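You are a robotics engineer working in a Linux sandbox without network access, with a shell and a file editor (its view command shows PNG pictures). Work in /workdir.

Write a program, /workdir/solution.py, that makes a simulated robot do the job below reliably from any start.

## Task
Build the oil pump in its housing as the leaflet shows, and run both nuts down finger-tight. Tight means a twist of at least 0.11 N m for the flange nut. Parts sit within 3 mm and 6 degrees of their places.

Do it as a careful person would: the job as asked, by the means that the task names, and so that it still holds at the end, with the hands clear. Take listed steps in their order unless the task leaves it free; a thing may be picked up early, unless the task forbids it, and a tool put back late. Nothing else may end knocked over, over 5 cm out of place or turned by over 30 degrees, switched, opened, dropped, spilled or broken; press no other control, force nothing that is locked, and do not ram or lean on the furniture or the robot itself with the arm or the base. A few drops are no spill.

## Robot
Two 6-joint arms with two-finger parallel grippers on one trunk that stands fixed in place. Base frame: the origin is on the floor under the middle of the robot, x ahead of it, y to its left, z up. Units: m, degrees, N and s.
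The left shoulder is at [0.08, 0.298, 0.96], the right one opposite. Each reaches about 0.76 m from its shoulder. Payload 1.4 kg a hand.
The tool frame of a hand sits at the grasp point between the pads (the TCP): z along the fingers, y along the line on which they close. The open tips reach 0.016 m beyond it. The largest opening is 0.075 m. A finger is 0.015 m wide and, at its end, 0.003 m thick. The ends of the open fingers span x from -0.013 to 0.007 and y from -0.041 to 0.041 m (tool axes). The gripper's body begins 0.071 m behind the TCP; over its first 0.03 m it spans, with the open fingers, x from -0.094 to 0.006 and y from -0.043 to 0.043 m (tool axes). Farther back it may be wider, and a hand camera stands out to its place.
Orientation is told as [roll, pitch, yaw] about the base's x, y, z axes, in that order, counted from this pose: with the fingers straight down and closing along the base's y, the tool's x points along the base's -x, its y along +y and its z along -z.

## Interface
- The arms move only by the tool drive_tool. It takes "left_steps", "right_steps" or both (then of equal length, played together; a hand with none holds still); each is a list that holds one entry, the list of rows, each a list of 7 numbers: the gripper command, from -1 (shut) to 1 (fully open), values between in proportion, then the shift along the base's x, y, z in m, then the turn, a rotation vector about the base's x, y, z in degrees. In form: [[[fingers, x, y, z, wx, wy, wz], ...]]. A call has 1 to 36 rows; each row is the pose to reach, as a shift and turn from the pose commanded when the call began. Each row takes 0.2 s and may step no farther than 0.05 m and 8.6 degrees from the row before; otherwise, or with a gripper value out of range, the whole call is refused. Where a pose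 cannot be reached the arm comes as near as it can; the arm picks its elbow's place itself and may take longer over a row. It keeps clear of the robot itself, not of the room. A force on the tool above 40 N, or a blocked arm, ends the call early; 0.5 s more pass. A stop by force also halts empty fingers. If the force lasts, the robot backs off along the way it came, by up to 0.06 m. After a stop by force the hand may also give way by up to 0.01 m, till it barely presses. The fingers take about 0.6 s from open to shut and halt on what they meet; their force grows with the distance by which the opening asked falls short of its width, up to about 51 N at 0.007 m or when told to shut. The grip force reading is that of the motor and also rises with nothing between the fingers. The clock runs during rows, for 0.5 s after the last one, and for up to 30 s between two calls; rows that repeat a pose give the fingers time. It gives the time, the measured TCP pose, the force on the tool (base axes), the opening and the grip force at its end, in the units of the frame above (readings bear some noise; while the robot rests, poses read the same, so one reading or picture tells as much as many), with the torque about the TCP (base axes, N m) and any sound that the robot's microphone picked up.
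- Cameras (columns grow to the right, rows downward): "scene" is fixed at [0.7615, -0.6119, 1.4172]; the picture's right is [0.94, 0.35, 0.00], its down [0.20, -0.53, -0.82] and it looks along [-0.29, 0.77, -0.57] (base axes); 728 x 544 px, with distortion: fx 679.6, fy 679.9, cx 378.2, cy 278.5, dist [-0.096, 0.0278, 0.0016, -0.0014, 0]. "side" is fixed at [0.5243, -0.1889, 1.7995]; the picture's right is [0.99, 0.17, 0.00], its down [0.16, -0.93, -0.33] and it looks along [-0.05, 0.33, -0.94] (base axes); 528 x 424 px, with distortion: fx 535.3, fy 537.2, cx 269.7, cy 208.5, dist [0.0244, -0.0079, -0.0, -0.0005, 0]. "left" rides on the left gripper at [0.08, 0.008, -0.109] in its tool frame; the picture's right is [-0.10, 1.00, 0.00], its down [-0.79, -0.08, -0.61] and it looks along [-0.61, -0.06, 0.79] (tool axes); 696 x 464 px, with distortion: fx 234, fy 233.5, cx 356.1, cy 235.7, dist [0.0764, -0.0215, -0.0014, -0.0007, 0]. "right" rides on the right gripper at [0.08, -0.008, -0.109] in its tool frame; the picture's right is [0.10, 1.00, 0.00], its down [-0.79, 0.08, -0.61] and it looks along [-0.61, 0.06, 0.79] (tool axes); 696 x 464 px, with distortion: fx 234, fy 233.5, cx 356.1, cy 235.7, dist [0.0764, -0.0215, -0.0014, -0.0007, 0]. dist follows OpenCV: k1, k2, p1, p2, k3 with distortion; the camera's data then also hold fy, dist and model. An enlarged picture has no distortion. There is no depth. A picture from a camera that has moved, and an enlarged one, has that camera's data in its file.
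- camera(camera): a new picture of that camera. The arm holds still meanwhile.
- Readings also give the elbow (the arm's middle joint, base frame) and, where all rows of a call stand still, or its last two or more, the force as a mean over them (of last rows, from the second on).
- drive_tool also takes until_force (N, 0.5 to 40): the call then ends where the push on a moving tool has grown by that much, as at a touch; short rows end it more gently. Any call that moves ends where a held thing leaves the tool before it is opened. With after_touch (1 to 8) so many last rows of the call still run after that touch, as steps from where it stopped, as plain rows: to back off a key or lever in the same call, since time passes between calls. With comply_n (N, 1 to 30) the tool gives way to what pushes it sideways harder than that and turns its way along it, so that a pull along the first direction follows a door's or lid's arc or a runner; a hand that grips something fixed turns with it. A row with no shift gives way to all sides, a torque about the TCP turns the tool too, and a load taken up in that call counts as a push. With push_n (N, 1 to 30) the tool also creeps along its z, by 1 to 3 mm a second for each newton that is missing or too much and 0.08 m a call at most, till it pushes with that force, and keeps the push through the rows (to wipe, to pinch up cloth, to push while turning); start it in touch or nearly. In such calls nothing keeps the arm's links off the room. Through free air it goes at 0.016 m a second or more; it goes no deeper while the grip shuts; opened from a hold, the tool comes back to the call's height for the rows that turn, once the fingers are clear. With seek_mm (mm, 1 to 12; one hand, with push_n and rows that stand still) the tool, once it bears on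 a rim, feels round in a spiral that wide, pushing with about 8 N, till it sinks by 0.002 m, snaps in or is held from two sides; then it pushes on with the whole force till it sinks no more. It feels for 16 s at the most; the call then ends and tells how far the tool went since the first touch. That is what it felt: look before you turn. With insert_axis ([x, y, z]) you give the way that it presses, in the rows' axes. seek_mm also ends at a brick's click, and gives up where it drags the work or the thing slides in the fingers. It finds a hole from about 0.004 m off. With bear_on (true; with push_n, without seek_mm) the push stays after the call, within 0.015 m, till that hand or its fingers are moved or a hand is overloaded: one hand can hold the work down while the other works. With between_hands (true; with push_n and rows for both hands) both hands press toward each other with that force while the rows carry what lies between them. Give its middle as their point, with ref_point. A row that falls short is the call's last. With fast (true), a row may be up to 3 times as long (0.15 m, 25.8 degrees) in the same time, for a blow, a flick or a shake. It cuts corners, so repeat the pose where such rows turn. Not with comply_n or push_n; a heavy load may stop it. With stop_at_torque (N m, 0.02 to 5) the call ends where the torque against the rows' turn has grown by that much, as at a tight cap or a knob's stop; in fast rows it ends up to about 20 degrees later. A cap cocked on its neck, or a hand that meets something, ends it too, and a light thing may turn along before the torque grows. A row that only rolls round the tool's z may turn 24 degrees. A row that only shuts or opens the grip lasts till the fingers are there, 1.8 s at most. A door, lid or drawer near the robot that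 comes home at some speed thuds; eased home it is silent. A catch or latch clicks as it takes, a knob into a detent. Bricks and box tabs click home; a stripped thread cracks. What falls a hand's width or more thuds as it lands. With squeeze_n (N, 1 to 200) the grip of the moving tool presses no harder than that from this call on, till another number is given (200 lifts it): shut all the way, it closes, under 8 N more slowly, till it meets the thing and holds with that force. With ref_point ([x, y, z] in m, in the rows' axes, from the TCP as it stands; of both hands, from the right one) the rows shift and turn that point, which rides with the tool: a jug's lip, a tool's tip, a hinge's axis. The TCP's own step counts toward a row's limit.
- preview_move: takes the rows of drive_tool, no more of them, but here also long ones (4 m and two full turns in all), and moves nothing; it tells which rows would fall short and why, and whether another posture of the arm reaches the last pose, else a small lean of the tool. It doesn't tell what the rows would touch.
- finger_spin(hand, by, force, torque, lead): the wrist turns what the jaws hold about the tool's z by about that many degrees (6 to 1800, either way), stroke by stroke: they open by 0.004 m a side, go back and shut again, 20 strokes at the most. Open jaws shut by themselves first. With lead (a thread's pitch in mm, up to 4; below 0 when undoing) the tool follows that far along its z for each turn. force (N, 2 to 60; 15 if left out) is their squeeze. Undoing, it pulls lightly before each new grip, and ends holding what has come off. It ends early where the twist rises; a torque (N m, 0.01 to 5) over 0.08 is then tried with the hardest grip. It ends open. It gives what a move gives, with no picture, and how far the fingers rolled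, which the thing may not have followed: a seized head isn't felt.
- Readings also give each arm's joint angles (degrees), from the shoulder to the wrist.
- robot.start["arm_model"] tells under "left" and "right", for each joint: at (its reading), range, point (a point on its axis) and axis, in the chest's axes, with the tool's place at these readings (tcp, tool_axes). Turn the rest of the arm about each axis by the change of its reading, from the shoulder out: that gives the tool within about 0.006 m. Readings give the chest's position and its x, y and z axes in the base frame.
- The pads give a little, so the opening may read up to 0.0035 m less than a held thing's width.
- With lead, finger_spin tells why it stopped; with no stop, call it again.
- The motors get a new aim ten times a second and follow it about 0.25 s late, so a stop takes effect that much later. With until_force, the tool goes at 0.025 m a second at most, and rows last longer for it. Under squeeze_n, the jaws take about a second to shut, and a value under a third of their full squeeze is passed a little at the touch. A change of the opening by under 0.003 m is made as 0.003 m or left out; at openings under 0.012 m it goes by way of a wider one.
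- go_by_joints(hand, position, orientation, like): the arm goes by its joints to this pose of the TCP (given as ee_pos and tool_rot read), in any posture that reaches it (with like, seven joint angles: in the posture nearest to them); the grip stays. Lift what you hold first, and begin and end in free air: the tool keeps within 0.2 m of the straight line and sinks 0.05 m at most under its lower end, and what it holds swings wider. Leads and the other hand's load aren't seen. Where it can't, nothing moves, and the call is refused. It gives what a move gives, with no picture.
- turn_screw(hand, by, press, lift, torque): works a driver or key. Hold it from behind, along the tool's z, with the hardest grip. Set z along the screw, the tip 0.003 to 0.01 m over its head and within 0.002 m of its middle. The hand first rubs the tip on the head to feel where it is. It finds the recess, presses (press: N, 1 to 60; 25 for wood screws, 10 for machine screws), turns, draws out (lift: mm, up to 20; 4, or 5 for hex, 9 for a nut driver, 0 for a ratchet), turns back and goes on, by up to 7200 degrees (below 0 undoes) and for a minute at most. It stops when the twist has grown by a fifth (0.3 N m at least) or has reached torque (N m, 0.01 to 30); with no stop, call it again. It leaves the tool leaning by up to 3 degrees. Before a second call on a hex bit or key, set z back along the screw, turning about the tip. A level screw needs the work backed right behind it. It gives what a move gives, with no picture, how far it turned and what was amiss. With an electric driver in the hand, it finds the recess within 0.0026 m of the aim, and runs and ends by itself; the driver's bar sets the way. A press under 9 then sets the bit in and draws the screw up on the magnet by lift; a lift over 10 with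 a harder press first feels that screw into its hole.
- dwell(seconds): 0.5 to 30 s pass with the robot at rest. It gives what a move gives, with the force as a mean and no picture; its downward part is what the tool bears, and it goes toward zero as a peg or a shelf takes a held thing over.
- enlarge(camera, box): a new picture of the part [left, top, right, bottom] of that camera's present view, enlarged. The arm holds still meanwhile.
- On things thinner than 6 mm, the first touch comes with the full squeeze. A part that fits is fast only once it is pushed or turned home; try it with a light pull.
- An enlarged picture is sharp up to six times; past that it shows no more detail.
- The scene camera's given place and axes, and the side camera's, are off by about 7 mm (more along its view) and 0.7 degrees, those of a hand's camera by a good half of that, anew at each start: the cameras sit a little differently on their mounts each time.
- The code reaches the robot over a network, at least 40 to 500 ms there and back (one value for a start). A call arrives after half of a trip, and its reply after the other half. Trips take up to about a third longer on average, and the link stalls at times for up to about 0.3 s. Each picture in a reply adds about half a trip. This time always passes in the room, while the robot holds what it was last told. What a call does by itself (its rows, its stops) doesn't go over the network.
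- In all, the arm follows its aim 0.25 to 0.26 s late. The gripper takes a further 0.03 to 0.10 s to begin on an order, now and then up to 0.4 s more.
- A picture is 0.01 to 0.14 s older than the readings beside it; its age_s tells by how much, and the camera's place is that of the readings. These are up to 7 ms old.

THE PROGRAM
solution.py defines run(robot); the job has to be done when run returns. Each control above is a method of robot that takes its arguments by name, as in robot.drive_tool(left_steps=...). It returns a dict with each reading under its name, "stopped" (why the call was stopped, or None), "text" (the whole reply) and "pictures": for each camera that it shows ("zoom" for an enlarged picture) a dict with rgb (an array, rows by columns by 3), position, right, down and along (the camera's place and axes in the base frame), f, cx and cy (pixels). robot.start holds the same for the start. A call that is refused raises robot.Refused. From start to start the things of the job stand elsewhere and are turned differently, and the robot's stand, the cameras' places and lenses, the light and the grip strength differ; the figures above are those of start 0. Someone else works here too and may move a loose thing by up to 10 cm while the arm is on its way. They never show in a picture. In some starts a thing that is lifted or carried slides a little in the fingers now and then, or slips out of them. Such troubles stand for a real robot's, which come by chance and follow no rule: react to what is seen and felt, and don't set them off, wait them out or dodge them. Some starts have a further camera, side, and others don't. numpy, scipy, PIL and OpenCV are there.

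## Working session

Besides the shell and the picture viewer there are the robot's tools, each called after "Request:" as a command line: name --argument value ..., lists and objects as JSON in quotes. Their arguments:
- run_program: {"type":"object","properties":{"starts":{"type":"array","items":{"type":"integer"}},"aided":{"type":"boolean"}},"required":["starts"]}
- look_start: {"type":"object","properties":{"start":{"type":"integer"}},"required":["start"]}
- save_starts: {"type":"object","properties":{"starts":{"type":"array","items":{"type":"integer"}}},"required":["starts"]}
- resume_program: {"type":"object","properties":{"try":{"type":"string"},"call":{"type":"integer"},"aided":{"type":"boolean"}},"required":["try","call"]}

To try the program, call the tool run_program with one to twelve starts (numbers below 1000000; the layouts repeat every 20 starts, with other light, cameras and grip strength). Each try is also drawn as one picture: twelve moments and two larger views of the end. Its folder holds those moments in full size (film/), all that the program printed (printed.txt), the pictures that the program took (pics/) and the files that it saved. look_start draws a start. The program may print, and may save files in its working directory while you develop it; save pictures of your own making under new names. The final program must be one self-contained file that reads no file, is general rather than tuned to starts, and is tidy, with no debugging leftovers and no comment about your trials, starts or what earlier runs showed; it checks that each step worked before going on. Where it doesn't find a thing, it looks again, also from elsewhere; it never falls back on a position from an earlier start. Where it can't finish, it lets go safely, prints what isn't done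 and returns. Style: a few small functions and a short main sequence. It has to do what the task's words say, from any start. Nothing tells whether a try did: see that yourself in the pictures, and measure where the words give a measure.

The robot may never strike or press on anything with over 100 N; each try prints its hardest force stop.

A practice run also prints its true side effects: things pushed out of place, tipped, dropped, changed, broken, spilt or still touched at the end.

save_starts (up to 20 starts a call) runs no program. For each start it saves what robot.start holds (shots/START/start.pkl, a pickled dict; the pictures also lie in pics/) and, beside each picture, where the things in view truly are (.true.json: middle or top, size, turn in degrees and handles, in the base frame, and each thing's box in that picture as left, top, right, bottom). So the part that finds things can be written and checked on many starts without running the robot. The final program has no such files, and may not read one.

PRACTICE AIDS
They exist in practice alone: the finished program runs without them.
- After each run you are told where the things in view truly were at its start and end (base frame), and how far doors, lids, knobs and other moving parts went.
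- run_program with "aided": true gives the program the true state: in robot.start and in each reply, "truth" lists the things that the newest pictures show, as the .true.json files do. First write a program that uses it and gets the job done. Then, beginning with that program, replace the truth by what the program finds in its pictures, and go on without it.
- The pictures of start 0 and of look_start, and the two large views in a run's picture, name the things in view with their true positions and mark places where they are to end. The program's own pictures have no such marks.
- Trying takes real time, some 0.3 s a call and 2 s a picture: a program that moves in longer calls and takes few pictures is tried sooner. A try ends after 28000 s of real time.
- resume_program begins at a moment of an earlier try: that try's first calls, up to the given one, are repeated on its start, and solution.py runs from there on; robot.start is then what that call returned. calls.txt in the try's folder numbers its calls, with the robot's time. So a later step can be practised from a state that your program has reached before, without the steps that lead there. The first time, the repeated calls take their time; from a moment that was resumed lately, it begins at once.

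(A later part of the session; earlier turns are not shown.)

```bash
cd /workdir/src; cat a_*.py b_*.py d_*.py
```

```text
"""Builds the oil pump: outer rotor, inner rotor, plunger, spring, cover, then both nuts.

Everything is measured against the pump's jig by fitting edge models to pictures. The same
sightings calibrate the soft arms, which are then nudged through their friction to each place.
Lengths are in metres and angles in radians; only the shape tables are in millimetres.
"""
import itertools
from dataclasses import dataclass

import cv2
import numpy as np
from scipy import ndimage
from scipy.spatial import ConvexHull, cKDTree
from scipy.spatial.transform import Rotation

MM, DEG = 0.001, np.pi / 180
X, Y, Z = 0, 1, 2
SAME = np.eye(4)
inv, norm = np.linalg.inv, np.linalg.norm


class Trouble(Exception):
    """A step did not work out."""


# ---------------------------------------------------------------- geometry

def shift(x=0.0, y=0.0, z=0.0):
    pose = np.eye(4)
    pose[:3, 3] = x, y, z
    return pose


def turn(axis, angle):
    """Rotation about a coordinate axis as a pose; an array of angles gives an array of poses."""
    pose = np.tile(SAME, np.shape(angle) + (1, 1))
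    i, j = (axis + 1) % 3, (axis + 2) % 3
    pose[..., i, i] = pose[..., j, j] = np.cos(angle)
    pose[..., j, i], pose[..., i, j] = np.sin(angle), -np.sin(angle)
    return pose


def raised(pose, height):
    return shift(z=height) @ pose


def twist(step):
    """The pose for a shift and a rotation vector."""
    pose = shift(*step[:3])
    pose[:3, :3] = Rotation.from_rotvec(step[3:]).as_matrix()
    return pose


def untwist(pose):
    return np.r_[pose[:3, 3], Rotation.from_matrix(pose[:3, :3]).as_rotvec()]


def gap(start, end):
    """Shift and rotation vector from one pose to another, in base axes."""
    return np.r_[end[:3, 3] - start[:3, 3], untwist(end @ inv(start))[3:]]


def adjoint(pose):
    """Carries small twists from the pose's own frame into its parent's."""
    axes = pose[:3, :3]
    return np.block([[axes, np.cross(pose[:3, 3], axes.T).T], [np.zeros((3, 3)), axes]])


def spread(across, up, tilt, yaw):
    """Covariance of a pose, from standard deviations in millimetres and degrees."""
    return np.diag(np.square([across * MM, across * MM, up * MM, tilt * DEG, tilt * DEG, yaw * DEG]))


def moved(pose, points):
    return points @ np.swapaxes(pose[..., :3, :3], -1, -2) + pose[..., None, :3, 3]


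def box(xs, ys, zs):
    return np.array(list(itertools.product(xs, ys, zs)), float)


def unit(vectors):
    return vectors / (norm(vectors, axis=-1, keepdims=True) + 1e-12)


def wrapped(angle, period=2 * np.pi):
    return (angle + period / 2) % period - period / 2


def heading(vector):
    return np.arctan2(vector[1], vector[0])


# ---------------------------------------------------------------- shapes (millimetres)

def ring(radius, x=0.0, y=0.0, corners=60, phase=0.0):
    angles = np.arange(corners) * 2 * np.pi / corners + phase * DEG
    return np.c_[x + radius * np.cos(angles), y + radius * np.sin(angles)]


def rectangle(half_x, half_y):
    return np.array([[1.0, -1], [1, 1], [-1, 1], [-1, -1]]) * [half_x, half_y]


def belt(*circles):
    """The outline of a belt laid anticlockwise round circles given as (radius, x, y)."""
    circles = np.array(circles, float)
    steps = np.roll(circles, -1, 0) - circles
    leave = heading(steps.T[1:]) - np.arccos(-steps[:, 0] / norm(steps[:, 1:], axis=1))
    arcs = [a + np.linspace(0, (b - a) % (2 * np.pi), 14) for a, b in zip(np.roll(leave, 1), leave)]
    return np.vstack([c[1:] + c[0] * np.c_[np.cos(arc), np.sin(arc)] for c, arc in zip(circles, arcs)])


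def carved(centres, radius, limit):
    """What is left of a disc of radius `limit` when circles are cut out of its rim."""
    rays = ring(1, corners=240)
    along = rays @ centres.T
    chord = along ** 2 - (centres ** 2).sum(1) + radius ** 2
    hits = np.where((chord > 0) & (along > 0), along - np.sqrt(abs(chord)), limit)
    return rays * np.minimum(hits.min(1), limit)[:, None]


def walk(outline, count):
    """Evenly spaced points on an outline, with their tangents."""
    steps = np.roll(outline, -1, 0) - outline
    marks = np.r_[0, np.cumsum(norm(steps, axis=1))]
    at = (np.arange(count) + 0.5) * marks[-1] / count
    i = np.searchsorted(marks, at) - 1
    return outline[i] + unit(steps)[i] * (at - marks[i])[:, None], unit(steps)[i]


def layers(outline, *heights):
    return np.vstack([np.c_[outline, np.full(len(outline), z)] for z in heights])


def perimeter(outline):
    return norm(np.roll(outline, -1, 0) - outline, axis=1).sum()


class Body:
    """A solid of upright prisms (outline, bottom, top, flags, samples round the outline).

    Flags: t, b and s if its top rim, bottom rim and sides show as edges; h for a hole;
    m for a mere marking. Of a rounded body only the silhouette shows.
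    """
    CELL = 0.5

    def __init__(self, *prisms, rounded=False):
        self.prisms, self.rounded = prisms, rounded
        rims, skin = [], []
        for outline, bottom, top, flags, count in prisms:
            points, tangents = walk(outline, count)
            for flag, z, facing in ('t', top, 1), ('b', bottom, -1):
                if flag in flags:
                    facing *= not set('hm') & set(flags)
                    rims.append(np.c_[layers(points, z) * MM, layers(tangents, 0), np.full(count, facing)])
            if 'm' not in flags:
                heights = np.linspace(bottom, top, int((top - bottom) / 4) + 2)
                skin.append(layers(walk(outline, int(perimeter(outline) / 3))[0], *heights))
        self.rims, self.skin = np.vstack(rims), np.vstack(skin) * MM
        self.low, self.high = self.skin.min(0) / MM - 2, self.skin.max(0) / MM + 2
        self.middle = self.skin.mean(0)
        self.radius = norm(self.skin - self.middle, axis=1).max()
        self.solid = np.zeros(((self.high - self.low) / self.CELL).astype(int)[::-1] + 2, bool)
        for outline, bottom, top, flags, _ in prisms:
            mask = np.zeros(self.solid.shape[1:], np.uint8)
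            cv2.fillPoly(mask, [np.round((outline - self.low[:2]) / self.CELL * 16).astype(np.int32)], 1, shift=4)
            a, b = (round((z - self.low[Z]) / self.CELL) for z in (bottom, top))
            if 'h' in flags:
                self.solid[a:b + 1] &= mask == 0
            elif 'm' not in flags:
                self.solid[a:b] |= cv2.erode(mask, np.ones((3, 3))) > 0

    def edges(self, eye):
        """Points and tangents on the rims that face the eye and on the sides' silhouettes."""
        points, tangents, facing = self.rims[:, :3], self.rims[:, 3:6], self.rims[:, 6]
        sight = eye - points
        end, side = sight[:, Z] * facing > 0, np.cross(sight, tangents)[:, Z] > 0
        shown = (facing == 0) | (end ^ side if self.rounded else end | side)
        points, tangents = [points[shown]], [tangents[shown]]
        for outline, bottom, top, flags, count in self.prisms:
            if 's' in flags:
                steps, sight = np.roll(outline, -1, 0) - outline, eye[:2] / MM - outline
                front = sight[:, X] * steps[:, Y] > sight[:, Y] * steps[:, X]
                count = max(2, int((top - bottom) * count / perimeter(outline)))
                heights = bottom + (top - bottom) * (np.arange(count) + 0.5) / count
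                points.append(layers(outline[front != np.roll(front, 1)], *heights) * MM)
                tangents.append(np.tile([0, 0, 1.0], (len(points[-1]), 1)))
        return np.vstack(points), np.vstack(tangents)

    def hides(self, points, eye):
        points, eye = points / MM, eye / MM
        rays = unit(eye - points) + 1e-9
        a, b = (self.low - points) / rays, (self.high - points) / rays
        enter = np.maximum(np.minimum(a, b).max(1), 1.0)
        leave = np.minimum(np.maximum(a, b).min(1), norm(eye - points, axis=1))
        hit = leave > enter
        along = enter[hit, None] + (leave - enter)[hit, None] * np.linspace(0, 1, 50) ** 1.3
        cell = ((points[hit, None] + along[..., None] * rays[hit, None] - self.low) / self.CELL + 0.5).astype(int)
        hit[hit] = self.solid[cell[..., Z], cell[..., Y], cell[..., X]].any(1)
        return hit

    def heights(self, points):
        """How high the solid stands under each point; 0 beside it."""
        levels = np.arange(1, len(self.solid) + 1, dtype=np.float32) * self.CELL + self.low[Z]
        cells = (points[..., :2] / MM - self.low[:2]) / self.CELL
        return ndimage.map_coordinates((self.solid.T * levels).max(-1), np.moveaxis(cells, -1, 0), order=0) * MM


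class Block:
    """A convex solid, given by its corners."""

    def __init__(self, corners):
        self.faces = ConvexHull(np.array(corners) * MM).equations

    def hides(self, points, eye):
        outside = points @ self.faces[:, :3].T + self.faces[:, 3]
        rate = (eye - points) @ self.faces[:, :3].T + 1e-12
        crossing = -outside / rate
        return np.where(rate < 0, crossing, 0).max(1) < np.where(rate > 0, crossing, 1).min(1)


class Wire:
    """Bare straight edges, given as (from, to, samples)."""

    def __init__(self, *lines):
        self.points = np.vstack([np.linspace(a, b, 2 * n + 1)[1::2] for a, b, n in lines]) * MM
        self.tangents = np.vstack([np.tile(unit(np.subtract(b, a)), (n, 1)) for a, b, n in lines])

    def edges(self, eye):
        return self.points, self.tangents

    def hides(self, points, eye):
        return np.zeros(len(points), bool)


def placed(pose, things):
    """Things are lists of (shape, pose); this moves them all."""
    return [(shape, pose @ at) for shape, at in things]


def in_sight(points, eye, blockers):
    shown = np.ones(points.shape[:-1], bool)
    for shape, pose in blockers:
        shown[shown] = ~shape.hides(moved(inv(pose), points[shown]), moved(inv(pose), eye[None])[0])
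    return shown


# ---------------------------------------------------------------- the pump

BENCH_HEIGHT = 0.74
LEAFLET, NEIGHBOUR = 0.195, (0.34, -0.105)  # where the leaflet and the next workplace begin, in the jig's frame
PLATE, DECK, FLOOR, STUD_TOP = 8.0, 44.5, 24.5, 65.5
STUDS, BORE, SHAFT = ((47, 17), (-47, -17)), (-40, 20), (3.5, 0)
CASING = belt((35, 0, 0), (12, *STUDS[0]), (35, 0, 0), (14, *BORE), (12, *STUDS[1]))
ROLLING = ring(21, corners=720) + ring(3.5, corners=720)[np.arange(720) * 5 % 720]

JIG = Body(
    (rectangle(84.75, 57.45), 0, PLATE, 't', 110), (CASING, PLATE, DECK, 'ts', 130),
    (rectangle(10, 10) + (8, -39), 14, 34, '', 4),
    (ring(26.25), FLOOR, DECK - 1.28, 'htb', 50), (ring(27.35), DECK - 1, DECK, 'ht', 60),
    (ring(7.2, *BORE), 10, DECK - 1.28, 'ht', 20), (ring(8.28, *BORE), DECK - 1, DECK, 'ht', 24),
    (ring(6.15, *SHAFT), 15, FLOOR - 0.6, 'ht', 16), (ring(6.7, *SHAFT), FLOOR - 1, FLOOR, 'ht', 16),
    *[(ring(3.9, *at), DECK, STUD_TOP - 1, 's', 14) for at in STUDS],
    *[(ring(3.0, *at), 0, STUD_TOP, 'mt', 12) for at in STUDS],
    *[(ring(7.92, *at), PLATE, 9.5, 't', 16) for at in rectangle(75, 48)],
    *[(ring(5.8, *at, 6, 30), PLATE, 14, '', 12) for at in rectangle(75, 48)])
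HOLDER = Body((rectangle(26, 26), 0, 16, 'tbs', 80), (ring(6.5), 5, 16, 'ht', 20))
OUTER_ROTOR = Body(
    (ring(26), 0.8, 19.3, 'tbs', 70), (ring(25.5), 19.3, 19.8, 't', 70),
    (carved(ring(21.15, corners=5, phase=36), 8.2, 20.4), 0, 19.8, 'htb', 110))
INNER_ROTOR = Body(
    (carved(ROLLING, 8.4, 20), 7.8, 27.6, 'tbs', 80), (ring(6), 27.6, 57.4, 'ts', 24),
    (ring(5.45, corners=6), 57.4, 67.8, 'ts', 24), (ring(6), 1.6, 7.8, 'bs', 24))
PLUNGER = Body(
    (ring(6.95), 0.8, 7.5, 'tbs', 40), (ring(6.95), 12.5, 19.25, 'tbs', 40), (ring(6.2), 0, 20.1, 't', 40))
SPRING = Body((ring(6.25), 0.2, 21.8, 'tbs', 48), rounded=True)
COVER = Body(
    (CASING, 0, 7.05, 'tbs', 130), (ring(10.5, *BORE), 7.05, 11.6, 'tbs', 24),
    (ring(12.95, *SHAFT), 7.05, 23.5, 'tbs', 36), (ring(12.45, *SHAFT), 7.05, 24, 't', 36),
    (ring(6.6, *SHAFT), 0, 24, 'ht', 24), *[(ring(4.67, *at), 0, 7.05, 'ht', 18) for at in STUDS])
NUT = Body(
    (ring(8.6), 0, 0.87, 'tb', 40), (ring(7.53, corners=6, phase=30), 2.5, 11, 'ts', 48),
    (ring(3.8), 0, 11, 'ht', 24))


@dataclass(eq=False)
class Part:
    """A loose thing. Sizes are in millimetres; heights are those of its underside above the bench."""
    name: str
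    body: Body
    colour: str
    period: int  # degrees after which it looks the same again; 0 if round
    seat: tuple = (0, 0, 0)  # where it belongs on the jig
    gates: tuple = ()  # heights at which it enters something
    release: float = 0  # height to which it is led
    width: float = 0  # between the pads
    tips: float = 0  # of the fingertips above its underside
    axis: tuple = (0, 0)  # of what the pads take hold of
    pose: np.ndarray = None
    seated: bool = False

    @property
    def things(self):
        return [(self.body, SAME)]

    @property
    def keyed(self):
        """Whether it matters how the part is turned in its seat."""
        return self.period > 60

    def around(self, margin):
        """The corners of a box round the part."""
        return moved(self.pose, box(*np.c_[self.body.low * MM - margin, self.body.high * MM + margin]))

    def covers(self, spot):
        return norm((moved(self.pose, self.body.skin) - spot)[:, :2], axis=1).min() < 0.22 * self.body.radius + 5 * MM

    def rests(self, spot, step):
        """The poses in which it may stand at a spot, and those in which it may lie there."""
        tall = self.body.high[Z] > 2 * self.body.high[X]
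        standing = turn(Z, np.arange(0, self.period or 1, step) * DEG)
        lying = turn(Z, np.arange(0, 360 * tall, step) * DEG) @ turn(Y, 90 * DEG) @ turn(Z, 45 * DEG)
        return [[shift(*spot - [*pose[:2, :3] @ self.body.middle, moved(pose, self.body.skin)[:, Z].min() * lies]) @ pose
                 for pose in poses] for lies, poses in enumerate((standing, lying))]


def pump_parts():
    """The parts in the leaflet's order; a nut's seat is the start of its thread."""
    return [Part('outer rotor', OUTER_ROTOR, 'grey', 72, (0, 0, FLOOR), (DECK,), 37.5, 52, 9),
            Part('inner rotor', INNER_ROTOR, 'grey', 90, (*SHAFT, 16.7), (36.5,), 18.5, 12, 38),
            Part('plunger', PLUNGER, 'yellow', 0, (*BORE, 10), (DECK,), 37.5, 13.9, 9.5),
            Part('spring', SPRING, 'blue', 0, (*BORE, 30), (DECK,), 36.5, 13, 10.5),
            Part('cover', COVER, 'grey', 360, (0, 0, DECK), (84.5, STUD_TOP), 46, 25.9, 12.5, SHAFT),
            Part('first nut', NUT, 'yellow', 60, (*STUDS[0], 58.7), (STUD_TOP,), 56, 13, 3.2),
            Part('second nut', NUT, 'yellow', 60, (*STUDS[1], 58.7), (STUD_TOP,), 56, 13, 3.2)]


# ---------------------------------------------------------------- the arms

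DOWN = turn(Y, np.pi)
JOINT_AXES = (Z, Y, Y, Y, X, Z)
LINKS = np.array([(0.02, 0, 0), (0, 0, 0.264), (0.245, 0, 0.06), (0, 0, -0.074), (0, 0, 0), (-0.044, 0, -0.1663)])
MASSES = np.array([0, 1.47, 0.98, 0.47, 0.4, 0.7])
MASS_CENTRES = np.array([(0, 0, 0), (0, 0, 0.13), (0.12, 0, 0.054), (0, 0, -0.05), (0, 0, -0.04), (0, 0, -0.08)])
JOINT_RANGE = np.array([[-140, -80, -56, -170, -80, -112], [140, 110, 78, -6, 80, 112]]) * DEG
FRICTION = np.array([0.55, 1.65, 1.0, 0.95, 0.85, 0.72]) * DEG
PLAY = np.array([0.18, 0, 0, 0.045, 0.1, 0.07]) * DEG
OPEN = 75 * MM
FINGER = np.array([(16, 5.4, -3, 3.2), (-12, 6.6, -29, 7.3), (-56, 8.5, -70, 23)])  # z, front, back, thickness


def chain(joints):
    """The frames of the six joints and of the tool, in the arm's own base frame."""
    pose, frames = SAME, []
    for i, axis in enumerate(JOINT_AXES):
        frames.append(pose @ turn(axis, joints[..., i]))
        pose = frames[-1] @ shift(*LINKS[i])
    return np.array(frames + [pose @ DOWN])


def solve_joints(pose):
    """The joint angles for one or many tool poses; out of reach, the elbow comes out straight."""
    flange = pose @ DOWN
    wrist = (flange @ shift(*-LINKS[5]))[..., :3, 3]
    swing = np.arctan2(wrist[..., Y], wrist[..., X])
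    rest = turn(Z, -swing) @ flange
    pitch = np.arctan2(rest[..., 0, 2], rest[..., 2, 2])
    out = np.hypot(wrist[..., X], wrist[..., Y]) - LINKS[0, X] - LINKS[3, Z] * np.sin(pitch)
    up = wrist[..., Z] - LINKS[3, Z] * np.cos(pitch)
    a, b = norm(LINKS[1]), norm(LINKS[2])
    bend = np.arccos(np.clip((out ** 2 + up ** 2 - a * a - b * b) / (2 * a * b), -1, 1))
    shoulder = np.arctan2(out, up) - np.arctan2(b * np.sin(bend), a + b * np.cos(bend))
    elbow = bend - np.arctan2(LINKS[2, X], LINKS[2, Z])
    return np.stack([swing, shoulder, elbow, pitch - shoulder - elbow, -np.arcsin(np.clip(rest[..., 1, 2], -1, 1)),
                     np.arctan2(rest[..., 1, 0], rest[..., 1, 1])], -1)


def joint_room(joints):
    """How far the joints are inside their working range."""
    return np.minimum(joints - JOINT_RANGE[0], JOINT_RANGE[1] - joints).min(-1)


def gravity_load(joints):
    frames = chain(joints)
    centres = [moved(frame, centre[None])[..., 0, :] for frame, centre in zip(frames, MASS_CENTRES)]
    levers = [sum(MASSES[k] * (centres[k] - frames[j][..., :3, 3]) for k in range(j, 6)) for j in range(6)]
    return np.stack([(np.cross(lever, [0, 0, -9.81]) * frame[..., :3, axis]).sum(-1)
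                     for lever, frame, axis in zip(levers, frames, JOINT_AXES)], -1)


def hand_corners(width):
    """The convex pieces of a hand in its tool frame: four of the fingers, rail, motor and camera."""
    half = width / MM / 2
    pieces = [np.array([(x, side * y, z) for z, front, back, thick in FINGER[i:i + 2]
                        for y in (half, half + thick) for x in (front, back)])
              for i in (0, 1) for side in (1, -1)]
    return pieces + [box((-94, 8), (-52, 52), (-85, -56)), box((-76, -12), (-32, 32), (-270, -85)),
                     box((72, 104), (-25, 25), (-136, -104))]


def hand_blocks(width):
    """The pieces of a hand, a little enlarged, as things that block a view."""
    return [(Block(c + 0.5 * np.sign(c - c.mean(0))), SAME) for c in hand_corners(width)]


def hand_skin(width):
    """Points all over a hand, densest at the fingertips."""
    skin = []
    for corners, counts in zip(hand_corners(width), 2 * [(9, 2, 5)] + 2 * [(6, 2, 6)] + [(7, 7, 2), (3, 3, 7), (4, 4, 4)]):
        shares = box(*(np.linspace(0, 1, n) for n in counts))[:, None]
        skin.append(np.where(box((0, 1), (0, 1), (0, 1)), shares, 1 - shares).prod(-1) @ corners)
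    return np.vstack(skin) * MM


OPEN_HAND = hand_skin(OPEN)


def finger_edges(width):
    """The edges of the fingers that their own hand's camera sees against the bench."""
    corners = np.array([(8.1, 19.1, -44.3), (6.7, 7.3, -12.3), (5.6, 3.85, 11.7), (5.4, 3.2, 15.7), (5.4, 0.3, 15.7),
                        (-2.9, 0.2, 15.7), (-14.1, 0.06, 3.7), (-23.4, 0.54, -6.3), (-38.2, 1.64, -22.3)])
    fingers = [(corners + (0, width / MM / 2, 0)) * (1, side, 1) for side in (1, -1)]
    return Wire(*[line for f in fingers for line in zip(f, f[1:], (20, 14, 3, 4, 5, 10, 7, 10))])


def pose_path(start, end, step):
    """Poses on the straight way between two poses, about `step` apart, without the first."""
    way = gap(start, end)
    count = int(max(norm(way[:3]), 0.2 * norm(way[3:])) / step) + 1
    return np.array([shift(*start[:3, 3]) @ twist(way * t) @ shift(*-start[:3, 3]) @ start
                     for t in np.linspace(0, 1, count + 1)[1:]])


class Calibration:
    """Where a hand and its camera truly are, fitted to all the camera's sightings of the jig.

    Six unknowns each for the camera's mount, the arm's base, the joints' offsets, their sag under
    load and their play. A state is the joints' angles and the part of their play that is taken up.
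    """
    DOUBT = np.r_[[0.004] * 3, [0.007] * 3, 0.02, 0.02, 0.008, 0.01, 0.01, 0.02, [0.035] * 6,
                  1e-6, 0.004, 0.004, 0.02, 0.02, 1e-6, [0.4] * 6]
    SLACK = 0.06 * DEG

    def __init__(self, base, mount):
        self.told = base, mount
        self.errors, self.expected = np.zeros((5, 6)), np.zeros((5, 6))
        self.prior = np.diag(self.DOUBT ** -2.0)
        self.cov = inv(self.prior)
        self.sightings, self.rest = [], np.zeros(6)

    @property
    def mount(self):
        return twist(self.errors[0]) @ self.told[1]

    @property
    def base(self):
        return self.told[0] @ twist(self.errors[1])

    def fitted_joints(self, state):
        joints = state[0] + self.errors[2]
        return joints + self.errors[3] * gravity_load(joints) + self.errors[4] * state[1]

    def nearby(self, angles):
        """What the fit left unexplained at the last sighting still holds near that posture."""
        last = self.sightings[-1][0][0] if self.sightings else 0
        return self.rest * np.exp(-norm(angles - last, axis=-1, keepdims=True) / (30 * DEG))

    def frames(self, state):
        return self.base @ chain(self.fitted_joints(state) + self.nearby(state[0]))

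    def angles_for(self, pose):
        joints = solve_joints(inv(self.base) @ pose)
        angles = joints - self.errors[3] * gravity_load(joints - self.errors[3] * gravity_load(joints)) - self.errors[2]
        return angles - self.nearby(angles)

    def camera_and_rates(self, state):
        """The fitted camera pose, and its twist for each unknown."""
        joints = self.fitted_joints(state)
        frames = chain(joints)
        back = inv(frames[6] @ self.mount)
        by_joint = np.stack([adjoint(back @ frame)[:, 3 + axis] for frame, axis in zip(frames, JOINT_AXES)], 1)
        factors = 1, gravity_load(joints), state[1]
        return self.base @ inv(back), np.hstack([adjoint(inv(self.mount)), adjoint(back), *[by_joint * f for f in factors]])

    def camera_cov(self, state):
        rates = self.camera_and_rates(state)[1]
        return rates @ self.cov @ rates.T + rates[:, 12:18] @ rates[:, 12:18].T * self.SLACK ** 2

    def set_mount(self, mount, cov):
        self.errors[0] = self.expected[0] = untwist(mount @ inv(self.told[1]))
        self.prior[:6, :6] = inv(cov + spread(0.3, 0.3, 0.1, 0.1)) + np.diag(self.DOUBT[:6] ** -2.0)

    def add(self, state, camera, cov):
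        self.sightings = [s for s in self.sightings if norm(s[0][0] - state[0]) > 8 * DEG] + [(state, camera, cov)]
        for _ in range(3):
            stiffness, pull = self.prior.copy(), self.prior @ (self.expected - self.errors).ravel()
            for state, camera, cov in self.sightings:
                fitted, rates = self.camera_and_rates(state)
                slack = rates[:, 12:18] * self.SLACK
                weight, miss = inv(cov + slack @ slack.T), untwist(inv(fitted) @ camera)
                stiffness += rates.T @ weight @ rates
                pull += rates.T @ weight @ miss
            self.cov = inv(stiffness)
            self.errors += (self.cov @ pull).reshape(5, 6)
        self.rest = self.SLACK * slack.T @ weight @ (miss - rates @ self.cov @ pull)


class Arm:
    """One arm. Its joints stick until the command leads them by their friction, so every move adds that lead."""

    def __init__(self, robot, name):
        self.robot, self.name, self.sign = robot, name, 1 if name == 'left' else -1
        self.shoulder = shift(0.06, 0.3 * self.sign, 0.96)
        self.lead = np.array([-FRICTION, FRICTION])
        self.way, self.opening = np.zeros(6), OPEN
        self.part = self.hold = self.origin = None  # what it carries, how, and from where
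        self.angles = self.motors = self.aim = self.read_motors(robot.start)
        self.read(robot.start)
        self.lens = View(robot.start['pictures'][name])
        self.model = Calibration(self.shoulder, inv(self.nominal(self.motors)) @ self.lens.pose)

    def nominal(self, angles):
        return self.shoulder @ chain(angles)[6]

    def read_motors(self, reply):
        """The joint readings, sharpened by the finer reading of the tool's position."""
        signs = [-self.sign, 1, 1, 1, self.sign, self.sign]
        motors = (np.delete(reply[f'{self.name}_joint angles'], 2) - [0, 0, 90, 90, 90, 0]) * signs * DEG
        places = self.nominal(motors + 1e-5 * np.eye(7, 6))[:, :3, 3]
        rates = (places[:6] - places[6]) / 1e-5
        return motors + rates @ np.linalg.solve(rates.T @ rates + 0.01 * np.eye(3), reply[f'{self.name}_ee_pos'] - places[6])

    def read(self, reply):
        self.reply, self.motors = reply, self.read_motors(reply)
        self.angles = np.clip(self.angles, self.motors - PLAY, self.motors + PLAY)
        self.width = reply[f'{self.name}_gripper_width']

    @property
    def state(self):
        return self.angles, self.motors - self.angles

    @property
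    def tool(self):
        return self.model.frames(self.state)[6]

    @property
    def camera(self):
        return self.tool @ self.model.mount

    @property
    def camera_cov(self):
        return self.model.camera_cov(self.state)

    @property
    def holds(self):
        return self.part is not None and self.width > 5 * MM

    def correct(self, camera, cov):
        self.model.add(self.state, camera, cov)

    def skeleton(self, angles):
        """Points along the links and on the hand."""
        frames = self.model.frames((angles, 0))
        return np.vstack([*np.linspace(frames[:-1, :3, 3], frames[1:, :3, 3], 6), moved(frames[6], OPEN_HAND[::8])])

    def take_over(self):
        """Makes the commanded pose known, by commanding the pose that the arm is in."""
        self.aim, pose = self.motors, self.nominal(self.motors)
        angles = Rotation.from_matrix((pose @ DOWN)[:3, :3]).as_euler('xyz', degrees=True)
        self.read(self.robot.go_by_joints(hand=self.name, position=pose[:3, 3].tolist(),
                                          orientation=angles.tolist(), like=self.reply[f'{self.name}_joint angles']))

    def send(self, aims, **options):
        """Plays joint aims as rows; True if they ended at a torque that was asked for."""
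        rows = [self.aim]
        for aim in aims:
            step = gap(self.nominal(rows[-1]), self.nominal(aim))
            rows += list(np.linspace(rows[-1], aim, int(max(norm(step[:3]) / 0.047, norm(step[3:]) / (8.2 * DEG))) + 2)[1:])
        for chunk in np.array_split(rows[1:], (len(rows) + 34) // 36):
            steps = [[2 * self.opening / OPEN - 1, *(gap(self.nominal(self.aim), pose) / [1, 1, 1, DEG, DEG, DEG]).tolist()]
                     for pose in self.nominal(chunk)]
            self.read(self.robot.drive_tool(**{f'{self.name}_steps': [steps]}, **options))
            stopped = self.reply['stopped']
            self.aim = self.motors if stopped else chunk[-1]
            if stopped and 'torque grew' in stopped:
                return True
            if stopped:
                raise Trouble(stopped)
        return False

    def leads(self, way):
        return self.lead.mean(0) + way * (self.lead[1] - self.lead[0]) / 2

    def resting(self, angles):
        """An aim that moves nothing but keeps the play taken up."""
        return angles + self.leads(self.way * [0.6, 0, 0, 0.3, 0.45, 0.4])

    def follow(self, path, free=True, **options):
        """Leads the joints along a path of angles. A free move also teaches the friction."""
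        steps = np.diff([self.angles, *path], axis=0)
        ways = np.clip(steps / (0.02 * DEG), -1, 1)
        self.way = np.where(abs(ways[-1]) == 1, ways[-1], self.way)
        aims = path + self.leads(ways) + np.clip(steps, -0.5 * DEG, 0.5 * DEG) * [0.4, -0.15, -0.15, 0.1, 0.4, 0.25]
        stopped = self.send([*aims, aims[-1], aims[-1], self.resting(path[-1])], **options)
        if free:
            note('lag', abs(path[-1] - self.angles).max() / DEG)  # DEV
            if abs(path[-1] - self.angles).max() > 4 * DEG:
                self.send([self.angles])
                raise Trouble(f'the {self.name} arm is held up')
            learnt = 0.5 * np.clip(path[-1] - self.angles, -0.4 * DEG, 0.4 * DEG)
            self.lead += learnt * [ways[-1] == -1, ways[-1] == 1]
            self.lead = np.clip(self.lead, [-1.8 * FRICTION, 0.1 * FRICTION], [-0.1 * FRICTION, 1.8 * FRICTION])
        return stopped

    def trace(self, poses, free=True, **options):
        return self.follow(self.model.angles_for(poses) + self.angles - self.model.angles_for(self.tool), free, **options)

    def glide(self, pose, step=4 * MM, free=True):
        self.trace(pose_path(self.tool, pose, step), free)

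    def nudge(self, goal, point, tolerance):
        """One small step of a frame in the hand toward a goal, by as few joints as pay off."""
        frames = self.model.frames(self.state)
        here = frames[6] @ point
        axes = frames[range(6), :3, JOINT_AXES]
        rates = np.c_[np.cross(axes, here[:3, 3] - frames[:6, :3, 3]), axes].T / tolerance[:, None]
        miss, scatter = gap(here, goal) / tolerance, np.array([0.06, 0.15, 0.2, 0.1, 0.06, 0.08]) * DEG
        options = []
        for used in box((0, 1), (0, 1), (0, 1))[np.indices((8, 8)).reshape(2, -1).T[1:]].reshape(-1, 6):
            step = np.linalg.lstsq(rates * used, miss, rcond=None)[0]
            options.append((30 * np.sum((miss - rates @ step) ** 4) + norm(rates * used * scatter) ** 2, step))
        self.follow(np.array([self.angles + min(options, key=lambda o: o[0])[1]]))

    def settle(self, goal, point=SAME, across=0.7, up=0.8, tilt=0.8, tries=12):
        """Nudges until a frame in the hand is within tolerance (mm, degrees) of a goal."""
        tolerance = np.sqrt(np.diag(spread(across, up, tilt, tilt)))
        for _ in range(tries):
            if abs(gap(self.tool @ point, goal) / tolerance).max() < 1:
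                return True
            self.nudge(goal, point, tolerance)
        return False

    def set_jaws(self, opening):
        self.opening = float(np.clip(opening, 0, OPEN))
        self.send([self.resting(self.angles)] * 3)
```

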